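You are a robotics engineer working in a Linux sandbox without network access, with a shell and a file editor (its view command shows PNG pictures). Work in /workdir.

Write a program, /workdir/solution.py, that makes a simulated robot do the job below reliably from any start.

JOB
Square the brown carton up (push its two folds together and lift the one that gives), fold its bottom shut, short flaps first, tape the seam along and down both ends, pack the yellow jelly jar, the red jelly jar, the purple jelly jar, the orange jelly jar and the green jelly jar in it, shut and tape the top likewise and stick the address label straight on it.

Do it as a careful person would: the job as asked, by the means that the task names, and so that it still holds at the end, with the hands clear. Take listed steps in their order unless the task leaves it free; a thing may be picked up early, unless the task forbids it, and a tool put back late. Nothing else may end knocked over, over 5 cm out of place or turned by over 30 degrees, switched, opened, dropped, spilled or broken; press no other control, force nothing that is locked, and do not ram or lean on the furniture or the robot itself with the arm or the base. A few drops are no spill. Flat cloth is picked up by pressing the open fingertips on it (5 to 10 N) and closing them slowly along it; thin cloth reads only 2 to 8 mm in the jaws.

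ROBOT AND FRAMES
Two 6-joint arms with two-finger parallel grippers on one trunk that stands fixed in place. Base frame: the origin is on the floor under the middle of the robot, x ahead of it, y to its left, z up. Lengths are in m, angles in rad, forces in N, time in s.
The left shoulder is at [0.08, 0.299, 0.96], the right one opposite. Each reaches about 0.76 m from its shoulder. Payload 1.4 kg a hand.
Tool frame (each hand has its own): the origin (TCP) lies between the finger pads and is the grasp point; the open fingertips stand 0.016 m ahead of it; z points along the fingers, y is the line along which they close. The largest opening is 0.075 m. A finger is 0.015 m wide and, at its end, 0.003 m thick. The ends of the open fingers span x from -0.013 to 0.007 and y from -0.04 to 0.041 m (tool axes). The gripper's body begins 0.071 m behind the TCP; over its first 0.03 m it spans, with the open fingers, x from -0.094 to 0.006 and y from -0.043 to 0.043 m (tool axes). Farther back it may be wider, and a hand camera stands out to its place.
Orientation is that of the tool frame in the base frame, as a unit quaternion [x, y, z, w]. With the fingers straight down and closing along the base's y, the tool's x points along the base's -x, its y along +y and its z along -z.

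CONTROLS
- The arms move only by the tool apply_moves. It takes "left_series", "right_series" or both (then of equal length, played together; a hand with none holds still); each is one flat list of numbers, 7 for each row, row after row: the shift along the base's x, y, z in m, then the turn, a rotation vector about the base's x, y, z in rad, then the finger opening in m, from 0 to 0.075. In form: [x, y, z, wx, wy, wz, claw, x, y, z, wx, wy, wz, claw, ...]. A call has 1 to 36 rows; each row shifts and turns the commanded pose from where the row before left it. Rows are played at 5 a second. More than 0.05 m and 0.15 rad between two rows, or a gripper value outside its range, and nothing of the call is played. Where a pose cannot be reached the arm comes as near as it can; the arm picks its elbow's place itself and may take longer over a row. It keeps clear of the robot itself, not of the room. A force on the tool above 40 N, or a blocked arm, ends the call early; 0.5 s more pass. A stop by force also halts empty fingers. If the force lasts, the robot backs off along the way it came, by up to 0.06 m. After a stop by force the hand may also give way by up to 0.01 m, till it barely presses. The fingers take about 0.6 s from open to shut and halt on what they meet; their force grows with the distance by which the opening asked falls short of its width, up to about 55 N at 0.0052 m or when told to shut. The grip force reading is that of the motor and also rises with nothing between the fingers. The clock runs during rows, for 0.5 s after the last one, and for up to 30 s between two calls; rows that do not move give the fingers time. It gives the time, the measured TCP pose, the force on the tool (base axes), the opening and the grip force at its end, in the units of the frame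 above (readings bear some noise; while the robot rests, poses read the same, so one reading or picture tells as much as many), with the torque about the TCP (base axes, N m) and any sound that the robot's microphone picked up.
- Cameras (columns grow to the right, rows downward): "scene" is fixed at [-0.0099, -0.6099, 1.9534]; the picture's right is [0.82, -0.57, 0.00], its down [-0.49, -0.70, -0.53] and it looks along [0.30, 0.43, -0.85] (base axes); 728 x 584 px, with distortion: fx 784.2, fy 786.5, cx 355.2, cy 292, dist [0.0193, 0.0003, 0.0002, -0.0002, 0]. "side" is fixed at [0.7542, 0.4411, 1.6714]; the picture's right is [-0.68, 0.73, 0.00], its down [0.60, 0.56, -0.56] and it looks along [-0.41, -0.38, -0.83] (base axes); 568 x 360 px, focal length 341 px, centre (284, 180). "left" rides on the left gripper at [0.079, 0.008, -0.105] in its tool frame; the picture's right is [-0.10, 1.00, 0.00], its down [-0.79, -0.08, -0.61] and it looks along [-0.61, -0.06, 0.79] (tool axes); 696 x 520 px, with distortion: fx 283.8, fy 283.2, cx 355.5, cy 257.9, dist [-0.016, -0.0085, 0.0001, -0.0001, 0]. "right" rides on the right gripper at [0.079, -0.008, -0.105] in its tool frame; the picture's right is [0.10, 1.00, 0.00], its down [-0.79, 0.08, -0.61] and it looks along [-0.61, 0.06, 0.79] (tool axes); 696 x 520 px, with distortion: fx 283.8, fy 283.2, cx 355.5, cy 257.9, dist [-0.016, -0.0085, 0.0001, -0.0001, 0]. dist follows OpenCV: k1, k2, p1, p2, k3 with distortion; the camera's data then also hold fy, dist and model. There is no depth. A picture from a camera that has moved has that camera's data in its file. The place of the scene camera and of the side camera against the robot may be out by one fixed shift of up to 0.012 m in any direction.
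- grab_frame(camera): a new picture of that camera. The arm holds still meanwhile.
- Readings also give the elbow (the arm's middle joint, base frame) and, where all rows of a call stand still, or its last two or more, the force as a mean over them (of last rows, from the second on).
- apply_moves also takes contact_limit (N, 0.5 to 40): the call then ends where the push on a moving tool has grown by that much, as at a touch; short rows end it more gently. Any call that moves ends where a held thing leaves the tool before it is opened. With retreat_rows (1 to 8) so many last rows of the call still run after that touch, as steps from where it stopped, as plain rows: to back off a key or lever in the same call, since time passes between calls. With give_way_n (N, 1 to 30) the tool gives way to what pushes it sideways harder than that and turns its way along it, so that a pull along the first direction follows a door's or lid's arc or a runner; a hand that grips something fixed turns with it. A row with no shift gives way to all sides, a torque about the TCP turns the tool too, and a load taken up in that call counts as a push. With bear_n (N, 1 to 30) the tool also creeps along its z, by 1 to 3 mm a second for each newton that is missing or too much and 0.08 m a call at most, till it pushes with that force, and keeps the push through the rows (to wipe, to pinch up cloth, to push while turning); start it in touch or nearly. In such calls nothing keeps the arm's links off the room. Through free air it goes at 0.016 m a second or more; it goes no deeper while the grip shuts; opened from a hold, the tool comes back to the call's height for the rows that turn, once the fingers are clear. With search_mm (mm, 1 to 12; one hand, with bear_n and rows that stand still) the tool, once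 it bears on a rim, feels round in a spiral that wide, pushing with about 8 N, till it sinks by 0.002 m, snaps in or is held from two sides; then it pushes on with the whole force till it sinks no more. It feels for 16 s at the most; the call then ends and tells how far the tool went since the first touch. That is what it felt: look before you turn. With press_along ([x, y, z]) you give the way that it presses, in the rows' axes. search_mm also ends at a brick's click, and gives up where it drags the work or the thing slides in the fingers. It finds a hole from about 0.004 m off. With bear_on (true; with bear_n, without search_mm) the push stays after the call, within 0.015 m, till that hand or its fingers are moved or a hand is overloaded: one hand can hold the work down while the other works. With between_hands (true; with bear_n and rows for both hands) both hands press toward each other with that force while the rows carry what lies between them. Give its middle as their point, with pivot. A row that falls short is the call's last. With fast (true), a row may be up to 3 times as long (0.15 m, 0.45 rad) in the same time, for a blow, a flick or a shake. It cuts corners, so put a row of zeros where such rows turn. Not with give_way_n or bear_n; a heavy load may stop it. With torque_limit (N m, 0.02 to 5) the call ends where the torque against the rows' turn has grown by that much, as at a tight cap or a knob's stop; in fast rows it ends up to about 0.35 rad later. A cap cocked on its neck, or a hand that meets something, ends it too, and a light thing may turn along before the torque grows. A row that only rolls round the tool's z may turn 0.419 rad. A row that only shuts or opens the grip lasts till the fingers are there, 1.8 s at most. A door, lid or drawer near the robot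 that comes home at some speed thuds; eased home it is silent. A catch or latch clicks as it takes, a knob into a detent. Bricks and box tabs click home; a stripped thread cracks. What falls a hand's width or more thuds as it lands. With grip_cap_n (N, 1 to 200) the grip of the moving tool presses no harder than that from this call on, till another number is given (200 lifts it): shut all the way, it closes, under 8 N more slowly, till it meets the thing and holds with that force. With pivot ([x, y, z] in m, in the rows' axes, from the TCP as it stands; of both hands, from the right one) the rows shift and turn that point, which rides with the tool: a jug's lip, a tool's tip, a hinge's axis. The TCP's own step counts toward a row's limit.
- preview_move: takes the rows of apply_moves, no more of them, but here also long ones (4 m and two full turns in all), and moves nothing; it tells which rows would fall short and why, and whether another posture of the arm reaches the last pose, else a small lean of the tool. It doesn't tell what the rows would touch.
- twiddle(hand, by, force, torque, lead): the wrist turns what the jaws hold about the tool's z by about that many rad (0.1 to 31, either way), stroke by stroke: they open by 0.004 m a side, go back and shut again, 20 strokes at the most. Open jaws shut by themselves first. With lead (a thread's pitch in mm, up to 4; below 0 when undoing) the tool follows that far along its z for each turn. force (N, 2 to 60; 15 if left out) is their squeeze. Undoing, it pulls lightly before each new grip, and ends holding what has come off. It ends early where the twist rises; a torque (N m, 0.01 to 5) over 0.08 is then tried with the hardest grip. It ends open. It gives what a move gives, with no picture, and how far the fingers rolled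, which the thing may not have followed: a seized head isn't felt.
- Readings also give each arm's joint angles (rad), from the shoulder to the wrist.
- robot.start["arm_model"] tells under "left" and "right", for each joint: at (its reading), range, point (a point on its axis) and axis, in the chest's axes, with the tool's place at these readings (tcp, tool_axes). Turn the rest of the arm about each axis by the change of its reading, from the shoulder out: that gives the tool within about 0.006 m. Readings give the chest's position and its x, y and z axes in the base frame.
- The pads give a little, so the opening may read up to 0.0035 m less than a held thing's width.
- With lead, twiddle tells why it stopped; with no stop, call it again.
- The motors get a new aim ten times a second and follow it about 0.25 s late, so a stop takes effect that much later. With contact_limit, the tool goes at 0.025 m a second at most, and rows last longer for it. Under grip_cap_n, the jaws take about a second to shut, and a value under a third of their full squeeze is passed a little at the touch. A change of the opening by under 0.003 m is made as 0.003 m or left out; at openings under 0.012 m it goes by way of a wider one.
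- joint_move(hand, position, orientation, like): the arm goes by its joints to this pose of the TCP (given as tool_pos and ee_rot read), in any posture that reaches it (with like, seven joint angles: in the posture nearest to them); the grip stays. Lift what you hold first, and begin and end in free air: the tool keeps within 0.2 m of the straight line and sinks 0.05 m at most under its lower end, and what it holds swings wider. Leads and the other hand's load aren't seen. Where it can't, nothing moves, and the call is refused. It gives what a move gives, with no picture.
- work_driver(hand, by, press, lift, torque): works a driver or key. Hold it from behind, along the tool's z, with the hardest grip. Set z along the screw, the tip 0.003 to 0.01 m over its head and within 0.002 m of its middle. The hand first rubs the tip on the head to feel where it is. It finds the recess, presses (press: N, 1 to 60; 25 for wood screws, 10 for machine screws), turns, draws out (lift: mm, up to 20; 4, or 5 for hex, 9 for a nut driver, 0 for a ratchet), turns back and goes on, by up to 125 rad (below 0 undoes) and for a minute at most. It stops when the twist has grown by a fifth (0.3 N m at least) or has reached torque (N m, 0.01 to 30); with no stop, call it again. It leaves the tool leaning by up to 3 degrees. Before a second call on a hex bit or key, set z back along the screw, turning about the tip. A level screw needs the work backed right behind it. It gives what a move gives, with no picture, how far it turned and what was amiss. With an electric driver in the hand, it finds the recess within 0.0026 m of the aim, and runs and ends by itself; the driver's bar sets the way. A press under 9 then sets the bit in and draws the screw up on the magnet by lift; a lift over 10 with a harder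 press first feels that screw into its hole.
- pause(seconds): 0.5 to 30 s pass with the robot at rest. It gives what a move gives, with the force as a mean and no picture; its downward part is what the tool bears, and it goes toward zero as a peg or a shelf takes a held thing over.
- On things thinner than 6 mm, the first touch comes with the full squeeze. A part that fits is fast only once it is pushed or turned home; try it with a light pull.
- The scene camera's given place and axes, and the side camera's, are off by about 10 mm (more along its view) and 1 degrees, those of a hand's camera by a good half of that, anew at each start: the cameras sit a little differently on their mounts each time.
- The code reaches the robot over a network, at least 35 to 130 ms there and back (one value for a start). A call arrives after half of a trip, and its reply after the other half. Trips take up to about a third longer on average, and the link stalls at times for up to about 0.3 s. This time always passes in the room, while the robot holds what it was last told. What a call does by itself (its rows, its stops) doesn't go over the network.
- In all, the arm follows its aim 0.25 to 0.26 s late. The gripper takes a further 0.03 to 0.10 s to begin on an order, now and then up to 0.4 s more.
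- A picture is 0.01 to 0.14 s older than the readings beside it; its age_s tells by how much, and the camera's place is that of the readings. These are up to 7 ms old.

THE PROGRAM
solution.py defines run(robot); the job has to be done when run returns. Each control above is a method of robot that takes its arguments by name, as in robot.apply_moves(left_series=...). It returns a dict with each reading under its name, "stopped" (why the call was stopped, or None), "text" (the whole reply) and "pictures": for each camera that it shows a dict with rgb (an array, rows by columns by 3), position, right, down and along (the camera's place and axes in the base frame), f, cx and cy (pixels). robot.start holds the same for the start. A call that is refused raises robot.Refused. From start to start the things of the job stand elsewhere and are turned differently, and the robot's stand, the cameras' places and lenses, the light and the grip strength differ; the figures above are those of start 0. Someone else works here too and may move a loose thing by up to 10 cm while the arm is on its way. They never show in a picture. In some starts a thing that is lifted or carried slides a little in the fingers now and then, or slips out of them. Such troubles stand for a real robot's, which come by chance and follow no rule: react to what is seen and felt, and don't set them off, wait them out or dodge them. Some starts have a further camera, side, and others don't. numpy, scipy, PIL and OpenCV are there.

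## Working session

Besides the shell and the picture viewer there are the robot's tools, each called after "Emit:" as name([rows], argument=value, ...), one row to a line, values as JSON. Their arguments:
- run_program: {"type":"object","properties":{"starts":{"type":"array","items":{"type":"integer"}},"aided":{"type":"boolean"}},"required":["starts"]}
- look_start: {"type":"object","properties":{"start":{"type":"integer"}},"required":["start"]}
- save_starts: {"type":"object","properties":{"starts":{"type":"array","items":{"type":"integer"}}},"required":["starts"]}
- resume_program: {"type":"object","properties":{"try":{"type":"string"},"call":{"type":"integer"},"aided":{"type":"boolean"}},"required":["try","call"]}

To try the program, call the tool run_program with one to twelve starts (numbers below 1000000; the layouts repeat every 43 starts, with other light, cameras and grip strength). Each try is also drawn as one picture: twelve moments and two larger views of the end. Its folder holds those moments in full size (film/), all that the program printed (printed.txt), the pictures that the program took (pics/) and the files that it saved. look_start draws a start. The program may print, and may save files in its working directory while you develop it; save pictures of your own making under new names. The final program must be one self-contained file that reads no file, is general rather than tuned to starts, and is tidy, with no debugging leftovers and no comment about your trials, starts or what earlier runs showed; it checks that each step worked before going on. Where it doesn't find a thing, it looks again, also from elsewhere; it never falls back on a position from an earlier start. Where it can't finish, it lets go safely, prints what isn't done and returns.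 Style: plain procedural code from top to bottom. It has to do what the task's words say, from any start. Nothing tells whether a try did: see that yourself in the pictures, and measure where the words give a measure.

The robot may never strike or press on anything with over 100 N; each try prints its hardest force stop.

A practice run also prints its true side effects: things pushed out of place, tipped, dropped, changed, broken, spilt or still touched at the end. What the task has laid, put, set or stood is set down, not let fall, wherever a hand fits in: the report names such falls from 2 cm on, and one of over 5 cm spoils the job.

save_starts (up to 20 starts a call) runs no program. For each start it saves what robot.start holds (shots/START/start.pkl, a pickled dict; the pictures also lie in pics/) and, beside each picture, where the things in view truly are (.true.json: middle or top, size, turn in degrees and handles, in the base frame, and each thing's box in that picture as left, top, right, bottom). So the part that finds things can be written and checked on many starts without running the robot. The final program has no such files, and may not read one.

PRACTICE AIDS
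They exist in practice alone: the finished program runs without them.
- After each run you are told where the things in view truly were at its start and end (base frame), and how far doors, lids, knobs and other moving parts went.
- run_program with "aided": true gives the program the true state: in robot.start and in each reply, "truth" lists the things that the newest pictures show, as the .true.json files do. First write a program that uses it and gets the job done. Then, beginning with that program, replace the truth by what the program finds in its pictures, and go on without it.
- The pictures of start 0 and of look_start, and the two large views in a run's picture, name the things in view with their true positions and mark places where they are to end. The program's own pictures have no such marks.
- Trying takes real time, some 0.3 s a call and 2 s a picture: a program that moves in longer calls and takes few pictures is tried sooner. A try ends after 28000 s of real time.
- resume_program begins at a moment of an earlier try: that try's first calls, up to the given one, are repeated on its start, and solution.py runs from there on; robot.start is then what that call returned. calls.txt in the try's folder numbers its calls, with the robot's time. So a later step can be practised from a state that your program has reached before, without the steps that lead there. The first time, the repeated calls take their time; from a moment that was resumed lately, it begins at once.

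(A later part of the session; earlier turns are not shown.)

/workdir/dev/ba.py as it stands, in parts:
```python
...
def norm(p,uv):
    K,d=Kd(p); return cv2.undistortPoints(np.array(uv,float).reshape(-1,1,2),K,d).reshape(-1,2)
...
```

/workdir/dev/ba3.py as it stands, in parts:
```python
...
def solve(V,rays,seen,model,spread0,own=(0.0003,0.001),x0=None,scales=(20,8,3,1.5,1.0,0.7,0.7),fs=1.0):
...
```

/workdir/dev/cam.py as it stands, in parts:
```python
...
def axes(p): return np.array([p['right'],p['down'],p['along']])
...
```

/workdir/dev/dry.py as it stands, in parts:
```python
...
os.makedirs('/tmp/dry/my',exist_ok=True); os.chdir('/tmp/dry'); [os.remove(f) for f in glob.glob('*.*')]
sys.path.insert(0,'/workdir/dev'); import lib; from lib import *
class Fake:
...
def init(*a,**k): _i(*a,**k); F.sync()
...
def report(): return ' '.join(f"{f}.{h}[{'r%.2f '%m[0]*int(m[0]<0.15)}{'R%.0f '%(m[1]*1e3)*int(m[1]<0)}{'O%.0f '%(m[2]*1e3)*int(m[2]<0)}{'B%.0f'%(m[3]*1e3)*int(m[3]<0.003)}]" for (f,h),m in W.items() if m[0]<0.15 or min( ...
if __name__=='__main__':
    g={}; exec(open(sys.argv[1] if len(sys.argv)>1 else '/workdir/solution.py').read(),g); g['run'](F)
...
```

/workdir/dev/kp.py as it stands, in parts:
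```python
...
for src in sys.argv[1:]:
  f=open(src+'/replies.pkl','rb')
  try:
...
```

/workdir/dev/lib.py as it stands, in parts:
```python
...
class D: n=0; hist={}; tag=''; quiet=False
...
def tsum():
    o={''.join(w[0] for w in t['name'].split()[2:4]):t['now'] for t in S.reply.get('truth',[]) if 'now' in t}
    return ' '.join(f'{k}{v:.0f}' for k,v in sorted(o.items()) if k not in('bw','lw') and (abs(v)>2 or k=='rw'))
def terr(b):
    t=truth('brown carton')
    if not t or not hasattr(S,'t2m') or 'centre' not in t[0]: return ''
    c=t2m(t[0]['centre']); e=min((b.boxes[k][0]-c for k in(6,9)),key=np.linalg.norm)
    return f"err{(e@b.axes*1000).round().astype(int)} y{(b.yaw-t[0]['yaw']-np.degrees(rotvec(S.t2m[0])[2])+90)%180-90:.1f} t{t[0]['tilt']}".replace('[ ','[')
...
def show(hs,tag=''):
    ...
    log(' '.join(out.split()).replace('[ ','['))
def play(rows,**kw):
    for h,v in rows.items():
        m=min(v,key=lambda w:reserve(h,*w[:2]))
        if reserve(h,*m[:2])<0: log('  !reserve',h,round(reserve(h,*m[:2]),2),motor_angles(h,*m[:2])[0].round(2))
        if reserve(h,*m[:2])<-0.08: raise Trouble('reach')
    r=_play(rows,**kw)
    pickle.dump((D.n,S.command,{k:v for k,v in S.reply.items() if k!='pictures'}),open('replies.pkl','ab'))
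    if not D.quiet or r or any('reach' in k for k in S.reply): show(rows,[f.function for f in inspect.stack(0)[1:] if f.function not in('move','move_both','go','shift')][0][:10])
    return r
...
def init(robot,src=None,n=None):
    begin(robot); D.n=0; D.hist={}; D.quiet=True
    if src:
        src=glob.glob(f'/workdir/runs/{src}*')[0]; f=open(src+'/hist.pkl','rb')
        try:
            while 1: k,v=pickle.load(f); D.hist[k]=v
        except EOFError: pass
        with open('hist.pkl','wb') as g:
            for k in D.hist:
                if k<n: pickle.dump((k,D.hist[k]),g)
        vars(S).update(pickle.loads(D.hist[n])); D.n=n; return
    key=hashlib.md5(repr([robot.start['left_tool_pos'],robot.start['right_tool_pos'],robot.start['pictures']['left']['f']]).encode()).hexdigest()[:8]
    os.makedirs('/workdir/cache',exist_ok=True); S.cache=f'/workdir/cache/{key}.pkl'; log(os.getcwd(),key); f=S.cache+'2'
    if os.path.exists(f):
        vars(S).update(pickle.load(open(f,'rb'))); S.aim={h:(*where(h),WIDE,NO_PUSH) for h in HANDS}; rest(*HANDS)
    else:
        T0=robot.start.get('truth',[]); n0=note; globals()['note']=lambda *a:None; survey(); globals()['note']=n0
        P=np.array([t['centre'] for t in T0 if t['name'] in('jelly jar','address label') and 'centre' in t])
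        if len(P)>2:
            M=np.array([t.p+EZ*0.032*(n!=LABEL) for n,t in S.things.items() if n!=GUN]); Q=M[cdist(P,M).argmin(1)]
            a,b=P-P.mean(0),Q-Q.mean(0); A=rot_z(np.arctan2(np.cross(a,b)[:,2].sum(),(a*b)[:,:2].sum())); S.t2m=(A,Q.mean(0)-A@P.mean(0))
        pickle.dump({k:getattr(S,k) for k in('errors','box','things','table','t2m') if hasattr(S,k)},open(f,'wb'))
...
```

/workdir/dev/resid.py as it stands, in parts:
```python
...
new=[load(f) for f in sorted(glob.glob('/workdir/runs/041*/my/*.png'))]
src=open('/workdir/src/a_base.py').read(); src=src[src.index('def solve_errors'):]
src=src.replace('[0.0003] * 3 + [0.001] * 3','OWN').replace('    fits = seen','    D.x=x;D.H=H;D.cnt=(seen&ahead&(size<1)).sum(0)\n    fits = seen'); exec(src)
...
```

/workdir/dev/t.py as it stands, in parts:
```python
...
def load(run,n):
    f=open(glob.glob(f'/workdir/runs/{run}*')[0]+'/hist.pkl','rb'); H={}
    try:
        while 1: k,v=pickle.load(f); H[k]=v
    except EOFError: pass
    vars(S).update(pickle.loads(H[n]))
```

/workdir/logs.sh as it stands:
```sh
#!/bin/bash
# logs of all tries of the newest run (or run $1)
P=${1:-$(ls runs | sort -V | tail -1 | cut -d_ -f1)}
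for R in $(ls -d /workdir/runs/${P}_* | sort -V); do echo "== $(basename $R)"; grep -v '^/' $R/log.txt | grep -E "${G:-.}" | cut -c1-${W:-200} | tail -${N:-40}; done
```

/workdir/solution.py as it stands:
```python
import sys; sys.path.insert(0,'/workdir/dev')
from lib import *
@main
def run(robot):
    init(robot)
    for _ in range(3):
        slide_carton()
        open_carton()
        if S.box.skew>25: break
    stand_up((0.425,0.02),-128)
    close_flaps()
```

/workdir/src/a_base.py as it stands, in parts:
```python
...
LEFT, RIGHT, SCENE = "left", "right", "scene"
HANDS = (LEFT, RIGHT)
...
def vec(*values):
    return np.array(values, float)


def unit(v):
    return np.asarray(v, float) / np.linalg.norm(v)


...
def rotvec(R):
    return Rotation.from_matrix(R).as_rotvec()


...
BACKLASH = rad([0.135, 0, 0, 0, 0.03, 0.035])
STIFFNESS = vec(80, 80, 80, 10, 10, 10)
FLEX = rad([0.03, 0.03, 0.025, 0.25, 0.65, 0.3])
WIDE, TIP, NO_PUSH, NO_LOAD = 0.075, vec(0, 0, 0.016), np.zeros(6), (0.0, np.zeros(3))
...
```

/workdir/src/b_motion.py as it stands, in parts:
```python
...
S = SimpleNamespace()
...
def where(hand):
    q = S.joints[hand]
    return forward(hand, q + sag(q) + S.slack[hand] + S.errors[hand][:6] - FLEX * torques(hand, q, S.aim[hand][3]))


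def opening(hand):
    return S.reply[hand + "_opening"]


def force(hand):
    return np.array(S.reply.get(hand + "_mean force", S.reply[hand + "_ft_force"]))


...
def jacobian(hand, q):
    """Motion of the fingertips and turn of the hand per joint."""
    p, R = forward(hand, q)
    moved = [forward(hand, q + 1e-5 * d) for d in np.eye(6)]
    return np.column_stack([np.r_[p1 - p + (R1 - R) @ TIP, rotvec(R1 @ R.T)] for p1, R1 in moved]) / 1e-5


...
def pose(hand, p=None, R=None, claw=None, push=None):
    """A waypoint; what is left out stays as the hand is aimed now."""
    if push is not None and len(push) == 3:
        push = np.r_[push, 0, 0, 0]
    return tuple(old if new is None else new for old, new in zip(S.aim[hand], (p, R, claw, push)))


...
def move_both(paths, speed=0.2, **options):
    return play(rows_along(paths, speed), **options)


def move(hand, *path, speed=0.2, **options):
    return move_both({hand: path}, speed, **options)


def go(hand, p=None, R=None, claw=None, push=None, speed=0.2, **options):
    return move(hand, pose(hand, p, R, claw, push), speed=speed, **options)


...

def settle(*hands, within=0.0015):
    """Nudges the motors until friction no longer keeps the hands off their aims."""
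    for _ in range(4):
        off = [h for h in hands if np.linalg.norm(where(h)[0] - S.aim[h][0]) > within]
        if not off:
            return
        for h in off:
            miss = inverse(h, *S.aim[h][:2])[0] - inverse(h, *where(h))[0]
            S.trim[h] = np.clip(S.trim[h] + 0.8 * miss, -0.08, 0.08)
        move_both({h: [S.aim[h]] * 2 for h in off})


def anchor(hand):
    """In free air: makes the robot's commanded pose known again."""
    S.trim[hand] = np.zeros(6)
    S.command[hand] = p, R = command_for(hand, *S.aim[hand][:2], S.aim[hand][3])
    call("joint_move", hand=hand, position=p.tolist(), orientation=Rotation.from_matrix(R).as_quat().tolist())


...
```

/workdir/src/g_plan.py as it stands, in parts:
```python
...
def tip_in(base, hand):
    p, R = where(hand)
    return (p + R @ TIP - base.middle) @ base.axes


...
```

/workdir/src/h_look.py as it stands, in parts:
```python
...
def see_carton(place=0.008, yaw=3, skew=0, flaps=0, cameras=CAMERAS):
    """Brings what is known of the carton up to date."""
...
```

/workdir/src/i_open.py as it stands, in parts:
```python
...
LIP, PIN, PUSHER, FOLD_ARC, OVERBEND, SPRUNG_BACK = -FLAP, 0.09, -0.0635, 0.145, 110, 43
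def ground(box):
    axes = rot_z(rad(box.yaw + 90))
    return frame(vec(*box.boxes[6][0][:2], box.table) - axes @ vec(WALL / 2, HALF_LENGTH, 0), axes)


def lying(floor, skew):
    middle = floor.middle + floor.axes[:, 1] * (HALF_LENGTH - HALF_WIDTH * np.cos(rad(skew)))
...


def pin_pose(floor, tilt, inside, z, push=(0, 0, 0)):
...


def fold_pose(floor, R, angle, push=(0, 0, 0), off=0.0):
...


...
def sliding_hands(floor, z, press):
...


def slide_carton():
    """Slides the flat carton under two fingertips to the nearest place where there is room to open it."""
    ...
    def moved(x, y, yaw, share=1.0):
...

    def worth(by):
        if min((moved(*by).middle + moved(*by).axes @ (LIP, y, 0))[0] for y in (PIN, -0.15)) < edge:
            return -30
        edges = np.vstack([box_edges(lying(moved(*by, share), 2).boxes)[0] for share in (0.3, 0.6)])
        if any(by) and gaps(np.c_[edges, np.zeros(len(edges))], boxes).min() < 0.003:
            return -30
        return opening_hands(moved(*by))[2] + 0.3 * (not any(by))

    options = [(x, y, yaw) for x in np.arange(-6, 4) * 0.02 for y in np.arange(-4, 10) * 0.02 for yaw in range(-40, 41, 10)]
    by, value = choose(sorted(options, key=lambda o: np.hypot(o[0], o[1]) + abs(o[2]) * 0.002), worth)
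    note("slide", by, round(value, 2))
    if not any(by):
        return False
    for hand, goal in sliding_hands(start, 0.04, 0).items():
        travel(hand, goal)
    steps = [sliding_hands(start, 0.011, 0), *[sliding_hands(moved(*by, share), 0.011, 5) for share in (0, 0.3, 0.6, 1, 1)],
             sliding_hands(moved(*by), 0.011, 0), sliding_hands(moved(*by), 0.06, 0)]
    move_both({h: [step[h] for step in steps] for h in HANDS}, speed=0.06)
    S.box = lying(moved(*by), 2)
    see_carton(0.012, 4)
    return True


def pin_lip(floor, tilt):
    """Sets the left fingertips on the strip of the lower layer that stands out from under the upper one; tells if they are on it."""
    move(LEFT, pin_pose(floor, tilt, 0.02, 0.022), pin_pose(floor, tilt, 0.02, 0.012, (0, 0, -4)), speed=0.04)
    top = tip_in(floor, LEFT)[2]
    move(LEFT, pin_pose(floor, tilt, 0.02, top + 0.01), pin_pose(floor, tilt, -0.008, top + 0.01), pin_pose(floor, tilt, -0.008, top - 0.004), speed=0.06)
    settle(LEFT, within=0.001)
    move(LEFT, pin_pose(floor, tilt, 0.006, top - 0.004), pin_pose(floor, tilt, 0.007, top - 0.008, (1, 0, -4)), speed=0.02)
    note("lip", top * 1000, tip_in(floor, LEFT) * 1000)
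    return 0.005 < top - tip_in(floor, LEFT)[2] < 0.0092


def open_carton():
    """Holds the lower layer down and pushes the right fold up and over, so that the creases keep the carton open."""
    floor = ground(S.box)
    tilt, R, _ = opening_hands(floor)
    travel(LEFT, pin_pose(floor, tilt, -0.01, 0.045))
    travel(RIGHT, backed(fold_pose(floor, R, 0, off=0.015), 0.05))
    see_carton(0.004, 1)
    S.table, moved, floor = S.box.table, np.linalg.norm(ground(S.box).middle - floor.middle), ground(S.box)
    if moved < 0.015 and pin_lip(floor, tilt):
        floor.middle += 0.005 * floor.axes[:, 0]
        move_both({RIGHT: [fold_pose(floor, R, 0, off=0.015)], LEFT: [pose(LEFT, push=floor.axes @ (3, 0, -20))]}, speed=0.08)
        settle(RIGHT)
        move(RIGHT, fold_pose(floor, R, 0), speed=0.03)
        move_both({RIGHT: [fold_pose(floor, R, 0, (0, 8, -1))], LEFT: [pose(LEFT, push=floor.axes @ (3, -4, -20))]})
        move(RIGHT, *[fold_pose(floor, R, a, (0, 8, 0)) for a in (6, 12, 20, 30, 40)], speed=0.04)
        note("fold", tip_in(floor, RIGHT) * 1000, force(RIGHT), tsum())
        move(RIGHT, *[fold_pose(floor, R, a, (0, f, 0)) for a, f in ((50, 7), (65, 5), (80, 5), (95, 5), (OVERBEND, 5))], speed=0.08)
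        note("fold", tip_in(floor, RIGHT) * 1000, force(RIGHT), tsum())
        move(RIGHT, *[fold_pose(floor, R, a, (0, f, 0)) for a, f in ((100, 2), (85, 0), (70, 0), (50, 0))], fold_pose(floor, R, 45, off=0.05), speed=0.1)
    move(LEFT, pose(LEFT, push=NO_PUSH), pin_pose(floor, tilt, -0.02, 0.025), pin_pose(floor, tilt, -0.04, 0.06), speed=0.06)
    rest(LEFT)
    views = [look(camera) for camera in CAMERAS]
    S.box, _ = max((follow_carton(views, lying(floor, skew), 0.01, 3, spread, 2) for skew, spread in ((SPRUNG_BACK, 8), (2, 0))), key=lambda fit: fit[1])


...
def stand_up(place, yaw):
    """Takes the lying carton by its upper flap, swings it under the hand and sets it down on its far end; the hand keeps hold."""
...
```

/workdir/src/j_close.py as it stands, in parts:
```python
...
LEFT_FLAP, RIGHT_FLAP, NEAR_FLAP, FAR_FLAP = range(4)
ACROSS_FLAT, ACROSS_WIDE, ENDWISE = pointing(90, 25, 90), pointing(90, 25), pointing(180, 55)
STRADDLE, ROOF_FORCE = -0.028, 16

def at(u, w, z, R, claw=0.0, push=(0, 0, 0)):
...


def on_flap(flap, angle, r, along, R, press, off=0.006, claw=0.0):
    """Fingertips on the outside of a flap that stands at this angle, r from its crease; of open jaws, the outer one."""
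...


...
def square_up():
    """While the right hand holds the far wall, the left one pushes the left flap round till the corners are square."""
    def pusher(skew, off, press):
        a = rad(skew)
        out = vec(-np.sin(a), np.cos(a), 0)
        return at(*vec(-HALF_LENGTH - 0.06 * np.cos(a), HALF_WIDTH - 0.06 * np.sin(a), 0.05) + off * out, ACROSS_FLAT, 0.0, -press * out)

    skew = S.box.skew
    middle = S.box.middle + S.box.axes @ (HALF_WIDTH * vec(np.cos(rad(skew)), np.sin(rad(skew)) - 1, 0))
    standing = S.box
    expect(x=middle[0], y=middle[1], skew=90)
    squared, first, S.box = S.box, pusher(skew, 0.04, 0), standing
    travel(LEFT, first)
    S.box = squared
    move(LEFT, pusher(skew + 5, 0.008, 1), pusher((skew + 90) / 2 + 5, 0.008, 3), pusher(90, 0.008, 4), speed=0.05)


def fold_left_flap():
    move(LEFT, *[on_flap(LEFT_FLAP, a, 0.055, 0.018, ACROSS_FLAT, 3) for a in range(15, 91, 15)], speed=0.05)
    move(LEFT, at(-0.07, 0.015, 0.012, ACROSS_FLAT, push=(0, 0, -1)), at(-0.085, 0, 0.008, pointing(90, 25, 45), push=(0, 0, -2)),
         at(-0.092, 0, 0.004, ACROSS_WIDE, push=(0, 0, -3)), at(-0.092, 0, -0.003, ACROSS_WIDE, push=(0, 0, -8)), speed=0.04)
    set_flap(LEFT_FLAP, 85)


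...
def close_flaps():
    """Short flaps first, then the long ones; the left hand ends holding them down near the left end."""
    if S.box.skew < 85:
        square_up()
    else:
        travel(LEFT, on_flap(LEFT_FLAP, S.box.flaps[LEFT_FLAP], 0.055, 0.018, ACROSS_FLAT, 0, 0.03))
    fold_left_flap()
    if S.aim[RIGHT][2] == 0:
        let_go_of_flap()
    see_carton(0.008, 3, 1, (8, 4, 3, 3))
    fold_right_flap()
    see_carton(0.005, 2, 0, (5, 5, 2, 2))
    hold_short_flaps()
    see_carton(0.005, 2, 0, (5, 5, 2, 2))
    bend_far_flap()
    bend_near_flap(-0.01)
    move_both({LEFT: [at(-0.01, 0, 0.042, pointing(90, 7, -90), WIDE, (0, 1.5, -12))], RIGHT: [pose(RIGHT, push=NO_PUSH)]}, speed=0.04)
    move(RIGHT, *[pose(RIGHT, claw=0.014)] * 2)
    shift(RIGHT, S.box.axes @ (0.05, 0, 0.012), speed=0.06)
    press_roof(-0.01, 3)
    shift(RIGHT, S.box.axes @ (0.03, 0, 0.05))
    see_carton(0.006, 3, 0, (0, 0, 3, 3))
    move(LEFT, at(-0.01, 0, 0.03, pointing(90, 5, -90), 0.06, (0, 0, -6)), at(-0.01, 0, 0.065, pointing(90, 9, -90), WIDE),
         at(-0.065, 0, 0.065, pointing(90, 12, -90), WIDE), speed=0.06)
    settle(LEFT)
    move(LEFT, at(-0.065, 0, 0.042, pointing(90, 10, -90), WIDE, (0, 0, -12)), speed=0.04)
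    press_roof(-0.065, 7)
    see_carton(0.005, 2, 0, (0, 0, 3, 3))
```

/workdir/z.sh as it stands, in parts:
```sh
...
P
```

```bash
cd /workdir && ./logs.sh
```

```text
== 105_start0
3: slide ((0.02), (0.0), 0) 1.0
9: see 0.73 (0.404,0.039) t0 y-98 s2 [0 0 0 0] | err[-1 0 2] y0.5 t0 rw2
14: see 0.65 (0.406,0.038) t1 y-98 s2 [0 0 0 0] |
19: lip 14.660148196910306 [-73.1 88.8 7.5]
26: fold [-62.6 -99.6 105.1] [ 0.2 0.3 -1.7]
27: fold [-64.7 56.5 149.1] [-3.3 -2.1 -0.1]
33: see 0.42 (0.399,0.044) t-2 y-100 s21 [ 2 -1 3 1] | err[2 -1 10] y-1.3 t0 rw2
33: see 0.74 (0.410,0.037) t-0 y-98 s2 [ 0 1 -3 -1] | err[2 0 -1] y0.0 t0 rw2
33: slide ((0.02), (0.0), 0) 1.0
39: see 0.72 (0.414,0.037) t-0 y-98 s2 [0 0 0 0] | err[0 1 1] y0.5 t0 rw2
44: see 0.65 (0.415,0.035) t0 y-98 s2 [0 0 0 0] | err[2 1 0] y0.5 t0
48: lip 14.994976828534568 [-76.1 90.2 4.6]
53: see 0.74 (0.419,0.036) t-0 y-98 s2 [ 0 2 -2 -2] | err[1 0 1] y-0.7 t0
53: see 0.74 (0.419,0.036) t-0 y-98 s2 [-1 1 -2 -2] | err[1 0 1] y-0.5 t0
53: slide ((0.02), (0.0), 0) 1.0
59: see 0.71 (0.424,0.037) t0 y-96 s2 [0 0 0 0] | err[-1 1 2] y0.1 t0 rw2
64: see 0.65 (0.425,0.036) t-1 y-97 s2 [0 0 0 0] | err[1 0 1] y-0.1 t0
68: lip 15.163975248048134 [-75.9 89.6 5. ]
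73: see 0.72 (0.428,0.037) t0 y-97 s2 [-1 2 -1 -2] | err[1 0 0] y0.2 t0
73: see 0.72 (0.427,0.037) t0 y-97 s2 [-1 1 -2 -2] | err[1 0 1] y0.2 t0
#74 [211] travel R[0.32 -0.076 0.788] e[4 -1 20] r4 F[1 0 3] o50 g0 right hand out of reach,:row 34 (row 34: the arm would meet the robot's body; short by 0.009 m and 0.035 rad)
76: see 0.73 (0.428,0.037) t1 y-97 s2 [-1 1 -1 -1] | err[0 1 0] y0.3 t0 rw2
#77 [215] stand_up R[0.343 -0.06 0.775] e[-14 -6 29] r4 F[-1 0 1] o50 g0 right hand out of reach,:row 3 (row 3: the arm would meet the robot's body; short by 0.007 m and 0.0 rad)
79: flap 0.0 41.4
88: see 0.14 (0.540,0.054) t0 y-132 s-5 [-1 1 0 5] | err[-69 76 125] y-36.3 t0 rw2
91: see 0.25 (0.446,0.021) t-0 y-130 s-4 [ 6 7 -5 -3] | err[19 22 124] y-34.2 t0 rw2
FAIL Trouble('the carton is not to be seen') see_carton:56 < stand_up:163 < run:10 < run:102
end 91 227
== 105_start17
3: slide ((0.0), (0.0), 0) 1.3
8: see 0.63 (0.405,0.022) t1 y-88 s2 [0 0 0 0] | err[1 0 0] y0.2 t0
14: lip 15.507918543848254 [-74.4 91.8 7.2]
19: fold [ -67. -115.9 95.3] [-1.4 -7.8 1.8] bb2
20: fold [-64. 51.6 143. ] [-5. -3.2 -0.1]
26: see 0.68 (0.406,0.043) t1 y-88 s45 [ 0 0 -1 -1] | err[2 1 0] y-0.1 t0 rw45
26: see 0.33 (0.403,0.022) t-1 y-88 s2 [ 2 -2 1 0] | err[1 0 4] y0.0 t0 rw45
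29: see 0.67 (0.405,0.045) t1 y-88 s45 [ 1 -1 0 -1] | err[0 1 1] y-0.1 t0 rw45
32: flap 0.0027 56.0
38: see 0.58 (0.461,0.046) t1 y-128 s56 [1 2 1 1] | err[3 1 0] y0.9 t91 rw56
47: see 0.37 (0.418,0.004) t2 y-121 s92 [83 2 4 4] | err[-28 -2 3] y-1.9 t90
50: see 0.53 (0.402,-0.027) t2 y-119 s88 [91 6 3 0] | err[5 1 3] y-0.0 t90
56: see 0.27 (0.404,-0.018) t2 y-116 s88 [85 94 2 -1] | err[17 -38 3] y-22.1 t90 rw50
59: see 0.36 (0.302,0.022) t0 y-95 s88 [94 91 11 -1] | err[5 -1 1] y-1.0 t90 rw51
FAIL Trouble('the carton is not to be seen') see_carton:56 < close_flaps:128 < run:11 < run:102
end 59 160
```

```bash
cd /workdir && ls runs/105_start17/my/*.png | xargs -n1 basename | tr '\n' ' '; ./z.sh 0.7 '105_start17/038_[lr]' '105_start17/036_[lr]' '105_start17/037_[lr]' '105_start17/04[5-6]_[lr]' '105_start17/05[4-5]_[lr]'; tail -n +4 runs/092*/solution.py | head -80
```

```text
003_scene.png 006_left.png 007_right.png 008_scene.png 024_left.png 025_right.png 026_scene.png 028_right.png 029_scene.png 036_left.png 037_right.png 038_scene.png 045_left.png 046_right.png 047_scene.png 048_left.png 049_right.png 050_scene.png 054_left.png 055_right.png 056_scene.png 057_left.png 058_right.png 059_scene.png def run(robot):
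    init(robot,'050',87); D.quiet=True
    move(L,tp(L,-0.01,0,0.03,cR(0,5,-90),0.06,cv(0,0,-6)),tp(L,-0.01,0,0.065,cR(0,9,-90),0.075),tp(L,-0.065,0,0.065,cR(0,12,-90),0.075),speed=0.06); settle(L)
    roof(-0.065,steps=((0.042,10,12),(0.035,9,14),(0.025,8,15),(0.015,7,16),(0.005,7,16),(0.004,7,15))); both()
    getgun2(); grab('scene'); retruth(); u=S.A[:,0]
    G=gun_axes(-u,EZ,118)
    move(R_,*swing(R_,hpose(R_,cf(0.17,0,0.0),G)),hpose(R_,cf(0.145,0,-0.042),G)); settle(R_); hst(R_,'hover'); grab(R_)
    b=np.zeros(3); r=lambda *p,**k: rollers(R_,p,b,-u,L,**k)
    r((0.125,-0.042,118,0,0),tag='touch')
    r((0.124,-0.042,118,-5,0),tag='press')
    r((0.124,-0.03,118,-5,0),tag='up'); r((0.124,-0.018,118,-5,0),tag='up'); r((0.124,-0.006,118,-4,0),tag='up')
    r((0.121,0.008,120,-1.5,-1.5),(0.11,0.0145,120,0,-2),tag='corner')
    r((0.105,0.0145,120,0,-4),tag='top')
    for x in (0.08,0.05,0.02): r((x,0.0145,120,0,-4),tag='top')
    grab('scene')
    r((0.02,0.0145,126,0,-4),tag='tilt'); r((0.02,0.0145,132,0,-4),tag='tilt'); r((0.02,0.03,132,0,0),tag='lift'); r((0.08,0.05,130,0,0),tag='back')
    grab('scene'); log(tsum())
```

View /workdir/v/m.png

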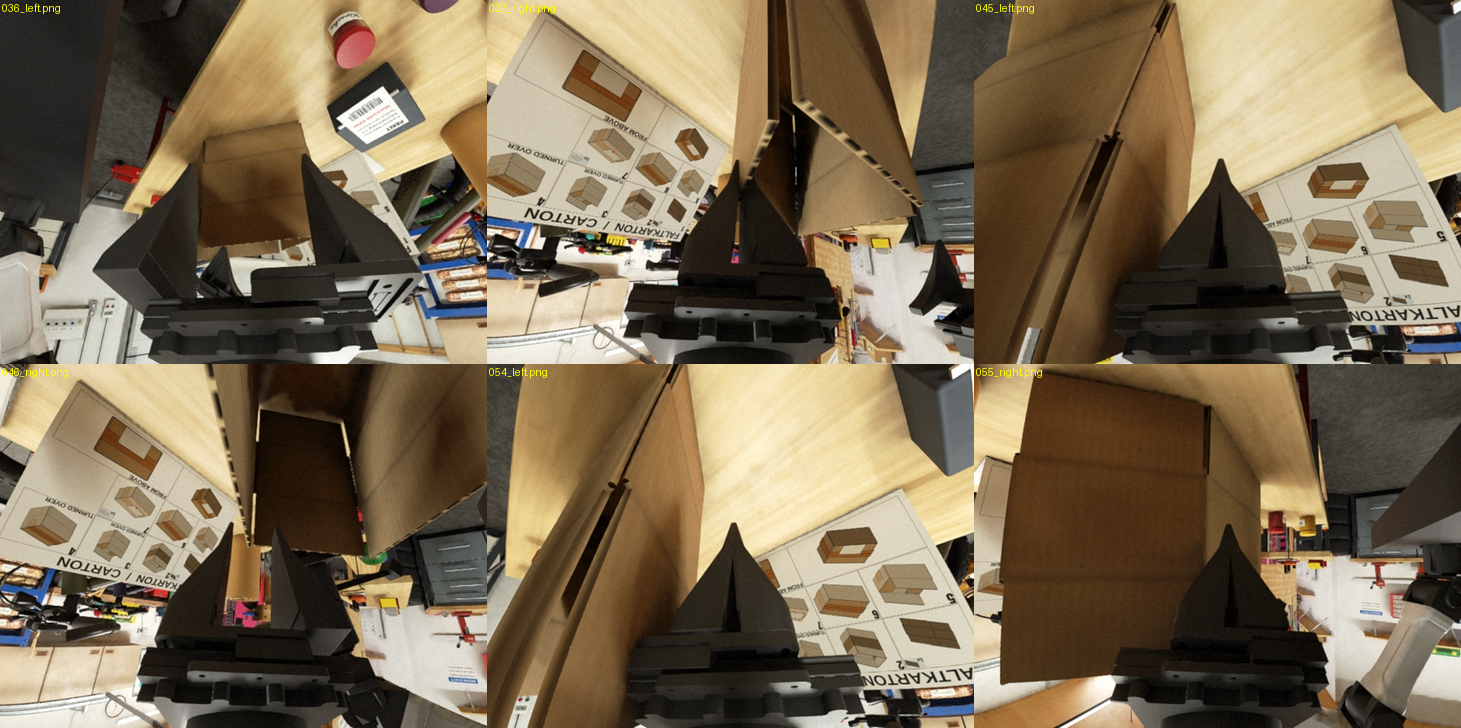

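```bash
cd /workdir && ./z.sh 1.1 '105_start17/0[345][86706]_scene:140,90,520,420'; grep -n "" runs/105_start17/calls.txt | sed -n 32,56p | cut -c1-150
```

```text
32:32 103.8 s apply_moves
33:33 108.8 s apply_moves
34:34 109.9 s apply_moves
35:35 111.1 s apply_moves
36:36 111.2 s grab_frame
37:37 111.7 s grab_frame
38:38 112.2 s grab_frame
39:39 119.9 s apply_moves
40:40 122.2 s apply_moves
41:41 125.2 s apply_moves
42:42 131.8 s apply_moves
43:43 133.3 s apply_moves
44:44 134.7 s apply_moves
45:45 134.8 s grab_frame
46:46 135.3 s grab_frame
47:47 135.7 s grab_frame
48:48 139.7 s grab_frame
49:49 140.2 s grab_frame
50:50 140.6 s grab_frame
51:51 153.5 s apply_moves
52:52 157.2 s apply_moves
53:53 160.5 s apply_moves
54:54 160.6 s grab_frame
55:55 161.1 s grab_frame
56:56 161.6 s grab_frame
```

View /workdir/v/m.png

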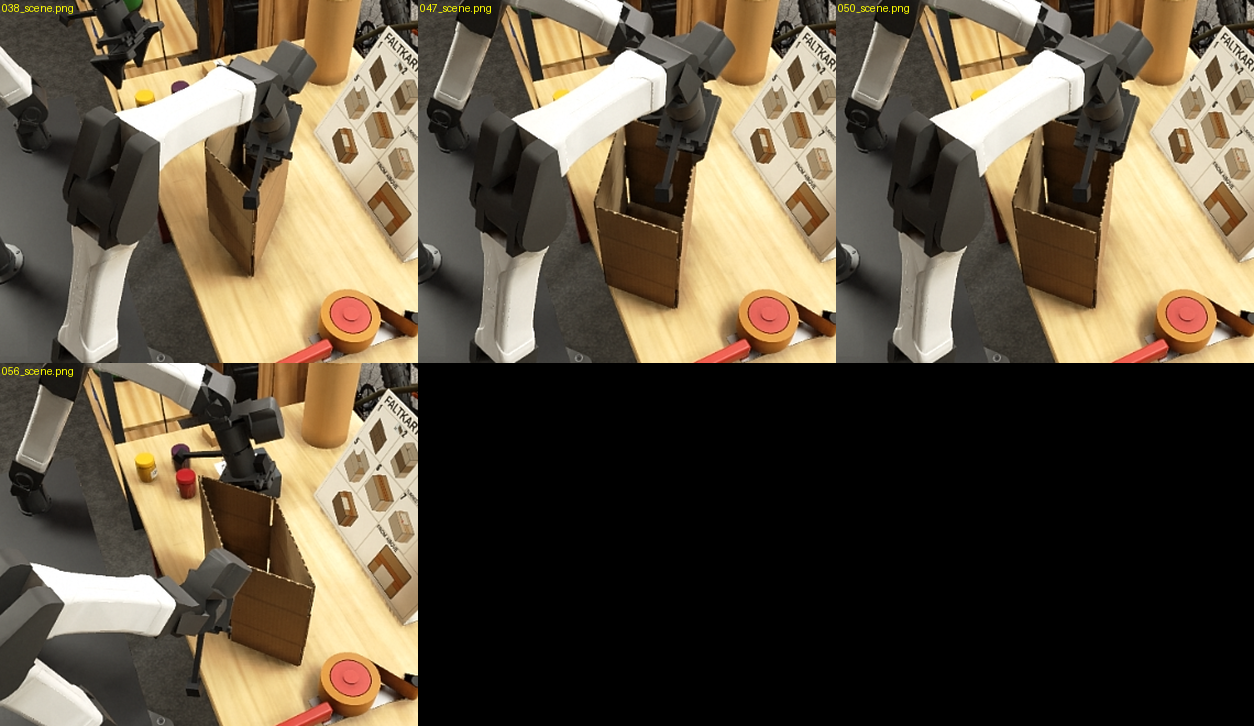

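```bash
cd /workdir && grep -o "init(robot[^)]*)" runs/0{3,4,5}*/solution.py | sed 's/runs.//; s/.solution.py.init(robot//' | tr '\n' ' '; echo; for r in 036 037 038; do echo "--- $r"; tail -n +4 runs/${r}*/solution.py | head -40; done
```

```text
030_start17,'020',15) 031_start17,'030',27) 032_start17,'030',27) 033_start17,'032',38) 034_start17,'032',38) 035_start17,'032',38) 036_start17,'032',38) 037_start17,'036',44) 038_start17,'036',48) 039_start17,'038',55) 040_start17,'039',56) 041_start17) 042_start17,'038',55) 043_start17,'042',56) 044_start17,'043',63) 045_start17,'043',62) 046_start17,'045',72) 047_start17,'046',82) 048_start17,'046',81) 049_start17,'045',69) 050_start17,'049',78) 051_start17,'050',87) 052_start17,'051',102) 053_start17,'050',87) 054_start17,'053',96) 055_start17,'052',107) 056_start17,'053',96) 057_start17,'053',96) 058_start17,'053',96) 059_start17,'058',106) 
--- 036
def run(robot):
    init(robot,'032',38)
    S.c=vec(0.425,0.003,T+0.177); S.A=rot_z(rad(-132))
    R=cR(0,25,90)
    def sq(th,s=0.06,off=0.008,f=0): a=rad(th); return tp(L,-0.11-s*np.cos(a)-off*np.sin(a),0.075-s*np.sin(a)+off*np.cos(a),0.05,R,0.0,S.A@vec(np.sin(a),-np.cos(a),0)*f)
    move(L,*swing(L,sq(52,off=0.06)))
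    move(L,sq(55,f=1),sq(75,f=3),sq(90,f=4),speed=0.05)
    for b in (30,60,90): move(L,flap(L,'l',b-15,0.055,0.018,R),flap(L,'l',b,0.055,0.018,R),speed=0.05); log(inf(L))
    u,w,z=inf(L); move(L,tp(L,u,w,-0.002,R,push=-5*EZ)); log(inf(L))
    go(R_,claw=0.03); p,Q=S.aim[R_][:2]; go(R_,p+EZ*0.012-Q[:,2]*0.01,speed=0.05); shift(R_,-Q[:,2]*0.05); grab('side')
    retruth()
    Q=cR(90,50,0)
    move(R_,tp(R_,0.15,0.03,0.12,Q,0.0),tp(R_,0.15,0.0,0.06,Q,0.0))
    go(R_,claw=0.0)
    move(R_,flap(R_,'r',0,0.055,0,Q,0,off=0.02))
    for b in (30,60,100): move(R_,flap(R_,'r',b-15,0.05,0,Q),flap(R_,'r',b,0.045,0,Q),speed=0.05); log(inf(R_))
    grab('side'); grab(R_); grab(L)
--- 037
def run(robot):
    init(robot,'036',44)
    R=S.aim[L][1]; w=0.022
    def down(b,r=0.05): move(L,*[flap(L,'l',a,r,w,R,f=3) for a in np.linspace(50,b,4)],speed=0.06); log(inf(L))
    def up(): move(L,flap(L,'l',45,0.05,w,R,f=0,off=0.03),pose(L,*flap(L,'l',45,0.05,w,R,f=0,off=0.035)),speed=0.06)
    up(); call('pause',seconds=5); show([L],'5s')
    down(95); call('pause',seconds=30); call('pause',seconds=30); show([L],'held'); up()
    for k in range(3): down(95); up()
    down(125,0.04); up()
    down(150,0.03); up(); grab('side')
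--- 038
def run(robot):
    init(robot,'036',48)
    retruth()
    R=cR(0,25,90)
    move(L,tp(L,-0.07,0.02,0.012,R,push=-1*EZ),tp(L,-0.085,0.0,0.008,cR(0,25,45),push=-2*EZ),tp(L,-0.092,0.0,0.004,cR(0,25,0),push=-3*EZ),tp(L,-0.092,0.0,-0.003,cR(0,25,0),push=-8*EZ),speed=0.03); log(inf(L))
    retruth()
    Q=cR(90,50,0)
    move(R_,tp(R_,0.15,0.03,0.12,Q,0.0),tp(R_,0.15,0.0,0.06,Q,0.0))
    move(R_,flap(R_,'r',0,0.062,0,Q,0,off=0.02))
    for b in (15,30,60,100): move(R_,flap(R_,'r',b-15,0.062,0,Q,f=3),flap(R_,'r',b,0.06 if b<70 else 0.045,0,Q,f=3),speed=0.05); log(inf(R_))
    grab('side'); grab(R_); grab(L)
```

```bash
cd /workdir && cat > dev/post.py <<'E'
"post.py RUN(e.g. 105_start17 or - for newest) from to : tips in the carton's frame (mm), miss from aim, forces, truth per call"
import sys; sys.path.insert(0,'/workdir/dev')
from lib import *
def stream(f):
    f=open(f,'rb')
    try:
        while 1: yield pickle.load(f)
    except EOFError: pass
def opened(r):
    r=sorted(glob.glob('/workdir/runs/'+('' if r=='-' else r)+'*'))[-1]
    return r,dict(stream(r+'/hist.pkl')),{x[0]:x[2:] for x in stream(r+'/replies.pkl')}
def state(H,P,n):
    vars(S).update(pickle.loads(H[n])); S.reply=P[max(k for k in P if k<=n)][0]
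if __name__=='__main__':
    r,H,P=opened(sys.argv[1]); last={}
    for n in range(int(sys.argv[2]),int(sys.argv[3])+1):
        if n not in P or n not in H: continue
        state(H,P,n); o=f"{n} {P[n][1] if len(P[n])>1 else ''} "; b=ground(S.box) if S.box.stance[2,2]<.5 and not os.environ.get('B') else S.box
        for h in HANDS:
            p,R=where(h); t=tip_in(b,h); a=(S.aim[h][0]+S.aim[h][1]@TIP-b.middle)@b.axes
            if h not in last or np.linalg.norm(p-last[h])>0.0007: o+=f"{h[0].upper()}{(t*1e3).round().astype(int)} e{((t-a)*1e3).round().astype(int)} r{np.degrees(np.linalg.norm(rotvec(R@S.aim[h][1].T))):.0f} F{(force(h)@b.axes).round().astype(int)} o{opening(h)*1e3:.0f} "
            last[h]=p
        print(' '.join((o+'| '+terr(S.box)+' '+tsum()+(' STOP' if S.reply['stopped'] else '')+' '+str(S.reply.get('heard',''))).split()).replace('[ ','['))
E
python3 - <<'E'
import re
s=open('/workdir/dev/lib.py').read()
s=s.replace("pickle.dump((D.n,S.command,{k:v for k,v in S.reply.items() if k!='pictures'}),open('replies.pkl','ab'))",
"pickle.dump((D.n,S.command,{k:v for k,v in S.reply.items() if k!='pictures'},caller()),open('replies.pkl','ab'))")
s=s.replace("show(rows,[f.function for f in inspect.stack(0)[1:] if f.function not in('move','move_both','go','shift')][0][:10])","show(rows,caller())")
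s=s.replace("def play(rows,**kw):","def caller(): return [f.function for f in inspect.stack(0)[2:] if f.function not in('move','move_both','go','shift','steer','<listcomp>')][0][:12]\ndef play(rows,**kw):")
open('/workdir/dev/lib.py','w').write(s)
E
python3 dev/post.py 105_start17 30 53; python3 dev/post.py 105_start0 15 27
```

```text
30 L[-114 291 252] e[0 0 -2] r0 F[1 0 0] o75 R[-48 -13 108] e[-2 0 2] r0 F[-1 -1 3] o50 | err[0 1 1] y-0.1 t0 rw45
31 R[-46 -14 116] e[0 -1 2] r1 F[0 0 -4] o3 | err[20 -18 -3] y3.9 t10 bb-8 rw28
32 R[-45 -13 128] e[1 0 2] r1 F[1 1 -3] o3 | err[19 -23 -8] y3.9 t12 bb-6 rw30
33 R[67 -30 234] e[0 1 1] r1 F[-1 -1 0] o3 | err[126 -17 -18] y40.9 t90 rw56
34 R[68 -31 233] e[1 0 0] r0 F[0 0 0] o3 | err[127 -17 -18] y40.9 t90 rw56
35 R[68 55 50] e[-2 0 7] r1 F[-2 1 2] o3 | err[-19 20 0] y1.2 t91 rw56
39 L[-179 45 52] e[-2 -3 2] r0 F[4 -7 -4] o0 R[16 79 51] e[-2 1 8] r1 F[-2 1 2] o3 | err[86 -24 0] y0.9 t91 rw56
40 L[-112 15 50] e[6 0 0] r2 F[-5 4 2] o0 R[16 77 51] e[-2 -1 8] r1 F[0 0 4] o3 | err[-3 3 0] y-0.1 t90 lb9 rw91
41 L[-79 10 -3] e[-24 -8 -6] r5 F[-4 0 1] o0 R[17 79 51] e[-1 0 8] r1 F[1 1 4] o3 | err[-77 -20 0] y-0.1 t90 rw121
42 L[-101 -1 1] e[-9 -1 4] r2 F[-1 -2 8] o0 R[17 78 50] e[0 0 7] r1 F[1 1 3] o3 | err[-50 -7 1] y-0.1 t90 lb8 rw110
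43 L[-90 -23 -28] e[2 -23 -25] r6 F[-1 -1 3] o0 R[18 79 48] e[1 1 5] r1 F[0 1 1] o30 | err[-57 -13 2] y-9.1 t90 rw80
44 R[42 78 92] e[0 -1 -6] r0 F[1 0 -1] o30 | err[-56 -12 2] y-9.1 t90
51 L[-145 -13 -29] e[-1 -23 -26] r6 F[1 -2 0] o0 R[134 2 61] e[0 2 0] r1 F[0 2 2] o0 | err[5 1 3] y-0.0 t90 rw77
52 L[-150 -15 -31] e[-6 -25 -27] r7 F[-3 -1 1] o0 R[71 6 -3] e[6 6 3] r2 F[6 -1 8] o0 | err[31 -38 3] y-24.0 t90 lb5 rw46
53 L[-149 -15 -31] e[-5 -25 -27] r7 F[0 -1 0] o0 R[110 -13 -39] e[29 -13 -37] r10 F[-2 2 2] o0 | err[25 -34 3] y-25.0 t90 rw50
15 L[-61 91 15] e[-5 1 3] r1 F[-3 0 10] o0 R[-60 -203 45] e[1 0 0] r1 F[-1 1 1] o0 |
16 L[-83 90 12] e[1 0 2] r0 F[0 -1 1] o0 |
17 L[-85 91 10] e[-1 1 -1] r0 F[1 -2 -2] o0 |
18 L[-84 90 10] e[0 0 -1] r0 F[0 0 -1] o0 |
19 L[-73 89 8] e[-4 -1 1] r1 F[-4 1 6] o0 |
20 L[-74 90 6] e[-5 0 0] r1 F[-4 0 22] o0 R[-58 -173 8] e[1 -2 1] r0 F[0 -2 2] o0 |
21 R[-57 -172 6] e[2 -1 -1] r0 F[0 -1 0] o0 |
22 R[-60 -171 6] e[-1 0 -1] r0 F[-1 0 0] o0 |
23 |
24 R[-60 -156 8] e[-2 0 1] r0 F[-1 -1 2] o0 |
25 L[-72 89 7] e[-3 -1 1] r1 F[-7 4 23] o0 R[-58 -147 12] e[0 9 5] r2 F[2 -4 0] o0 |
26 R[-58 -100 105] e[1 22 15] r6 F[0 0 -2] o0 |
27 R[-60 56 149] e[-1 18 16] r5 F[-3 -3 0] o0 |
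```

```bash
cd /workdir && python3 - <<'E'
def sub(f,a,b):
    s=open(f).read(); assert s.count(a)==1,(f,a,s.count(a)); open(f,'w').write(s.replace(a,b))
f='src/b_motion.py'
s=open(f).read(); i=s.index('def settle('); j=s.index('def anchor(')
s=s[:i]+'''def miss(hand):
    """By how much the fingertips and the hand's turn fall short of their aim, apart from the way that it pushes."""
    (p, R), (goal, axes, _, push) = where(hand), S.aim[hand]
    short = goal - p + (axes - R) @ TIP
    if push[:3].any():
        short -= unit(push[:3]) * (short @ unit(push[:3]))
    return np.r_[short, rotvec(axes @ R.T)]


def settle(*hands, within=0.0015, most=6):
    """Nudges the motors, with up to most newtons, until friction and load no longer keep the hands off their aims."""
    for _ in range(5):
        off = [h for h in hands if np.linalg.norm(miss(h) * (1, 1, 1, 0.1, 0.1, 0.1)) > within]
        if not off:
            return
        for h in off:
            J = jacobian(h, S.joints[h])
            trim = S.trim[h] + 0.8 * np.linalg.solve(J.T @ J + 1e-5 * np.eye(6), J.T @ miss(h))
            S.trim[h] = trim / max(1, np.max(abs(trim * STIFFNESS) / (most * LEVERS)))
        move_both({h: [S.aim[h]] * 2 for h in off})


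def ease(*hands):
    """The hands stay, but push no more."""
    for hand in hands:
        S.trim[hand] = np.zeros(6)
    move_both({h: [pose(h, push=NO_PUSH)] * 2 for h in hands})


'''+s[j:]
open(f,'w').write(s)
sub('src/a_base.py',"STIFFNESS = vec(80, 80, 80, 10, 10, 10)","STIFFNESS, LEVERS = vec(80, 80, 80, 10, 10, 10), vec(0.6, 0.6, 0.55, 0.26, 0.19, 0.08)")
f='src/i_open.py'
sub(f,"if min((moved(*by).middle + moved(*by).axes @ (LIP, y, 0))[0] for y in (PIN, -0.15)) < edge:","if any(by) and min((moved(*by).middle + moved(*by).axes @ (LIP, y, 0))[0] for y in (PIN, -0.15)) < edge:")
s=open(f).read(); i=s.index('    steps = [sliding_hands(start'); j=s.index('    S.box = lying(moved(*by), 2)')
s=s[:i]+'''    steps = [sliding_hands(start, 0.009, 0), *[sliding_hands(moved(*by, share), 0.011, 4) for share in (0, 0.3, 0.6, 1, 1)]]
    move_both({h: [step[h] for step in steps] for h in HANDS}, speed=0.06)
    settle(*HANDS, within=0.003)
    ease(*HANDS)
    move_both({h: [goal] for h, goal in sliding_hands(moved(*by), 0.06, 0).items()}, speed=0.1)
'''+s[j:]
open(f,'w').write(s)
sub(f,"""    move(LEFT, pin_pose(floor, tilt, 0.006, top - 0.004), pin_pose(floor, tilt, 0.007, top - 0.008, (1, 0, -4)), speed=0.02)
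""","""    move(LEFT, pin_pose(floor, tilt, 0.003, top - 0.004), pin_pose(floor, tilt, 0.009, top - 0.01), speed=0.015)
    go(LEFT, push=floor.axes @ (1, 0, -6))
""")
sub(f,"""        floor.middle += 0.005 * floor.axes[:, 0]
        move_both({RIGHT: [fold_pose(floor, R, 0, off=0.015)], LEFT: [pose(LEFT, push=floor.axes @ (3, 0, -20))]}, speed=0.08)
        settle(RIGHT)
        move(RIGHT, fold_pose(floor, R, 0), speed=0.03)
""","""        go(LEFT, push=floor.axes @ (3, 0, -20))
        see_carton(0.004, 1)
        floor = ground(S.box)
        move(RIGHT, fold_pose(floor, R, 0, off=0.005), speed=0.08)
        settle(RIGHT)
        move(RIGHT, fold_pose(floor, R, 0, off=-0.011), speed=0.02)
""")
sub(f,"""    move(LEFT, pose(LEFT, push=NO_PUSH), pin_pose(floor, tilt, -0.02, 0.025)""","""    ease(LEFT)
    move(LEFT, pin_pose(floor, tilt, -0.02, 0.025)""")
f='src/j_close.py'
sub(f,"return at(*vec(-HALF_LENGTH - 0.06 * np.cos(a), HALF_WIDTH - 0.06 * np.sin(a), 0.05) + off * out","return at(*vec(-HALF_LENGTH - NEAR_CORNER * np.cos(a), HALF_WIDTH - NEAR_CORNER * np.sin(a), 0.058) + off * out")
sub(f,"STRADDLE, ROOF_FORCE = -0.028, 16","NEAR_CORNER, STRADDLE, ROOF_FORCE = 0.036, -0.028, 16")
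sub(f,"move(LEFT, pusher(skew + 5, 0.008, 1), pusher((skew + 90) / 2 + 5, 0.008, 3), pusher(90, 0.008, 4), speed=0.05)","move(LEFT, pusher(skew, 0.006, 0), pusher((skew + 90) / 2, 0.006, 2), pusher(90, 0.006, 3), speed=0.05)")
sub(f,"    move(LEFT, *[on_flap(LEFT_FLAP, a, 0.055, 0.018, ACROSS_FLAT, 3) for a in range(15, 91, 15)], speed=0.05)\n",
"""    for a in range(15, 91, 15):
        move(LEFT, on_flap(LEFT_FLAP, a, 0.06, HALF_WIDTH - NEAR_CORNER, ACROSS_FLAT, 3), speed=0.05)
""")
sub(f,"S.box.flaps[LEFT_FLAP], 0.055, 0.018, ACROSS_FLAT","S.box.flaps[LEFT_FLAP], 0.06, HALF_WIDTH - NEAR_CORNER, ACROSS_FLAT")
E
cat > solution.py <<'E'
import sys; sys.path.insert(0,'/workdir/dev')
from lib import *
@main
def run(robot):
    init(robot)
    for _ in range(3):
        slide_carton()
        open_carton()
        if S.box.skew>25: break
    else: return
    stand_up((0.425,0.02),-128)
    close_flaps()
E
python3 dev/dry.py
```

```text
end 0 130
travel.l[r0.00 ] square_up.l[r0.05 ] close_flaps.l[r0.15 ] press_roof.l[r0.15 ]
```

```bash
cd /workdir && sed -i 's/ACROSS_FLAT, ACROSS_WIDE, ENDWISE = pointing(90, 25, 90)/ACROSS_FLAT, ACROSS_WIDE, ENDWISE = pointing(90, 33, 90)/' src/j_close.py && python3 dev/dry.py
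```

```text
end 0 131
close_flaps.l[r0.15 ] press_roof.l[r0.15 ]
```

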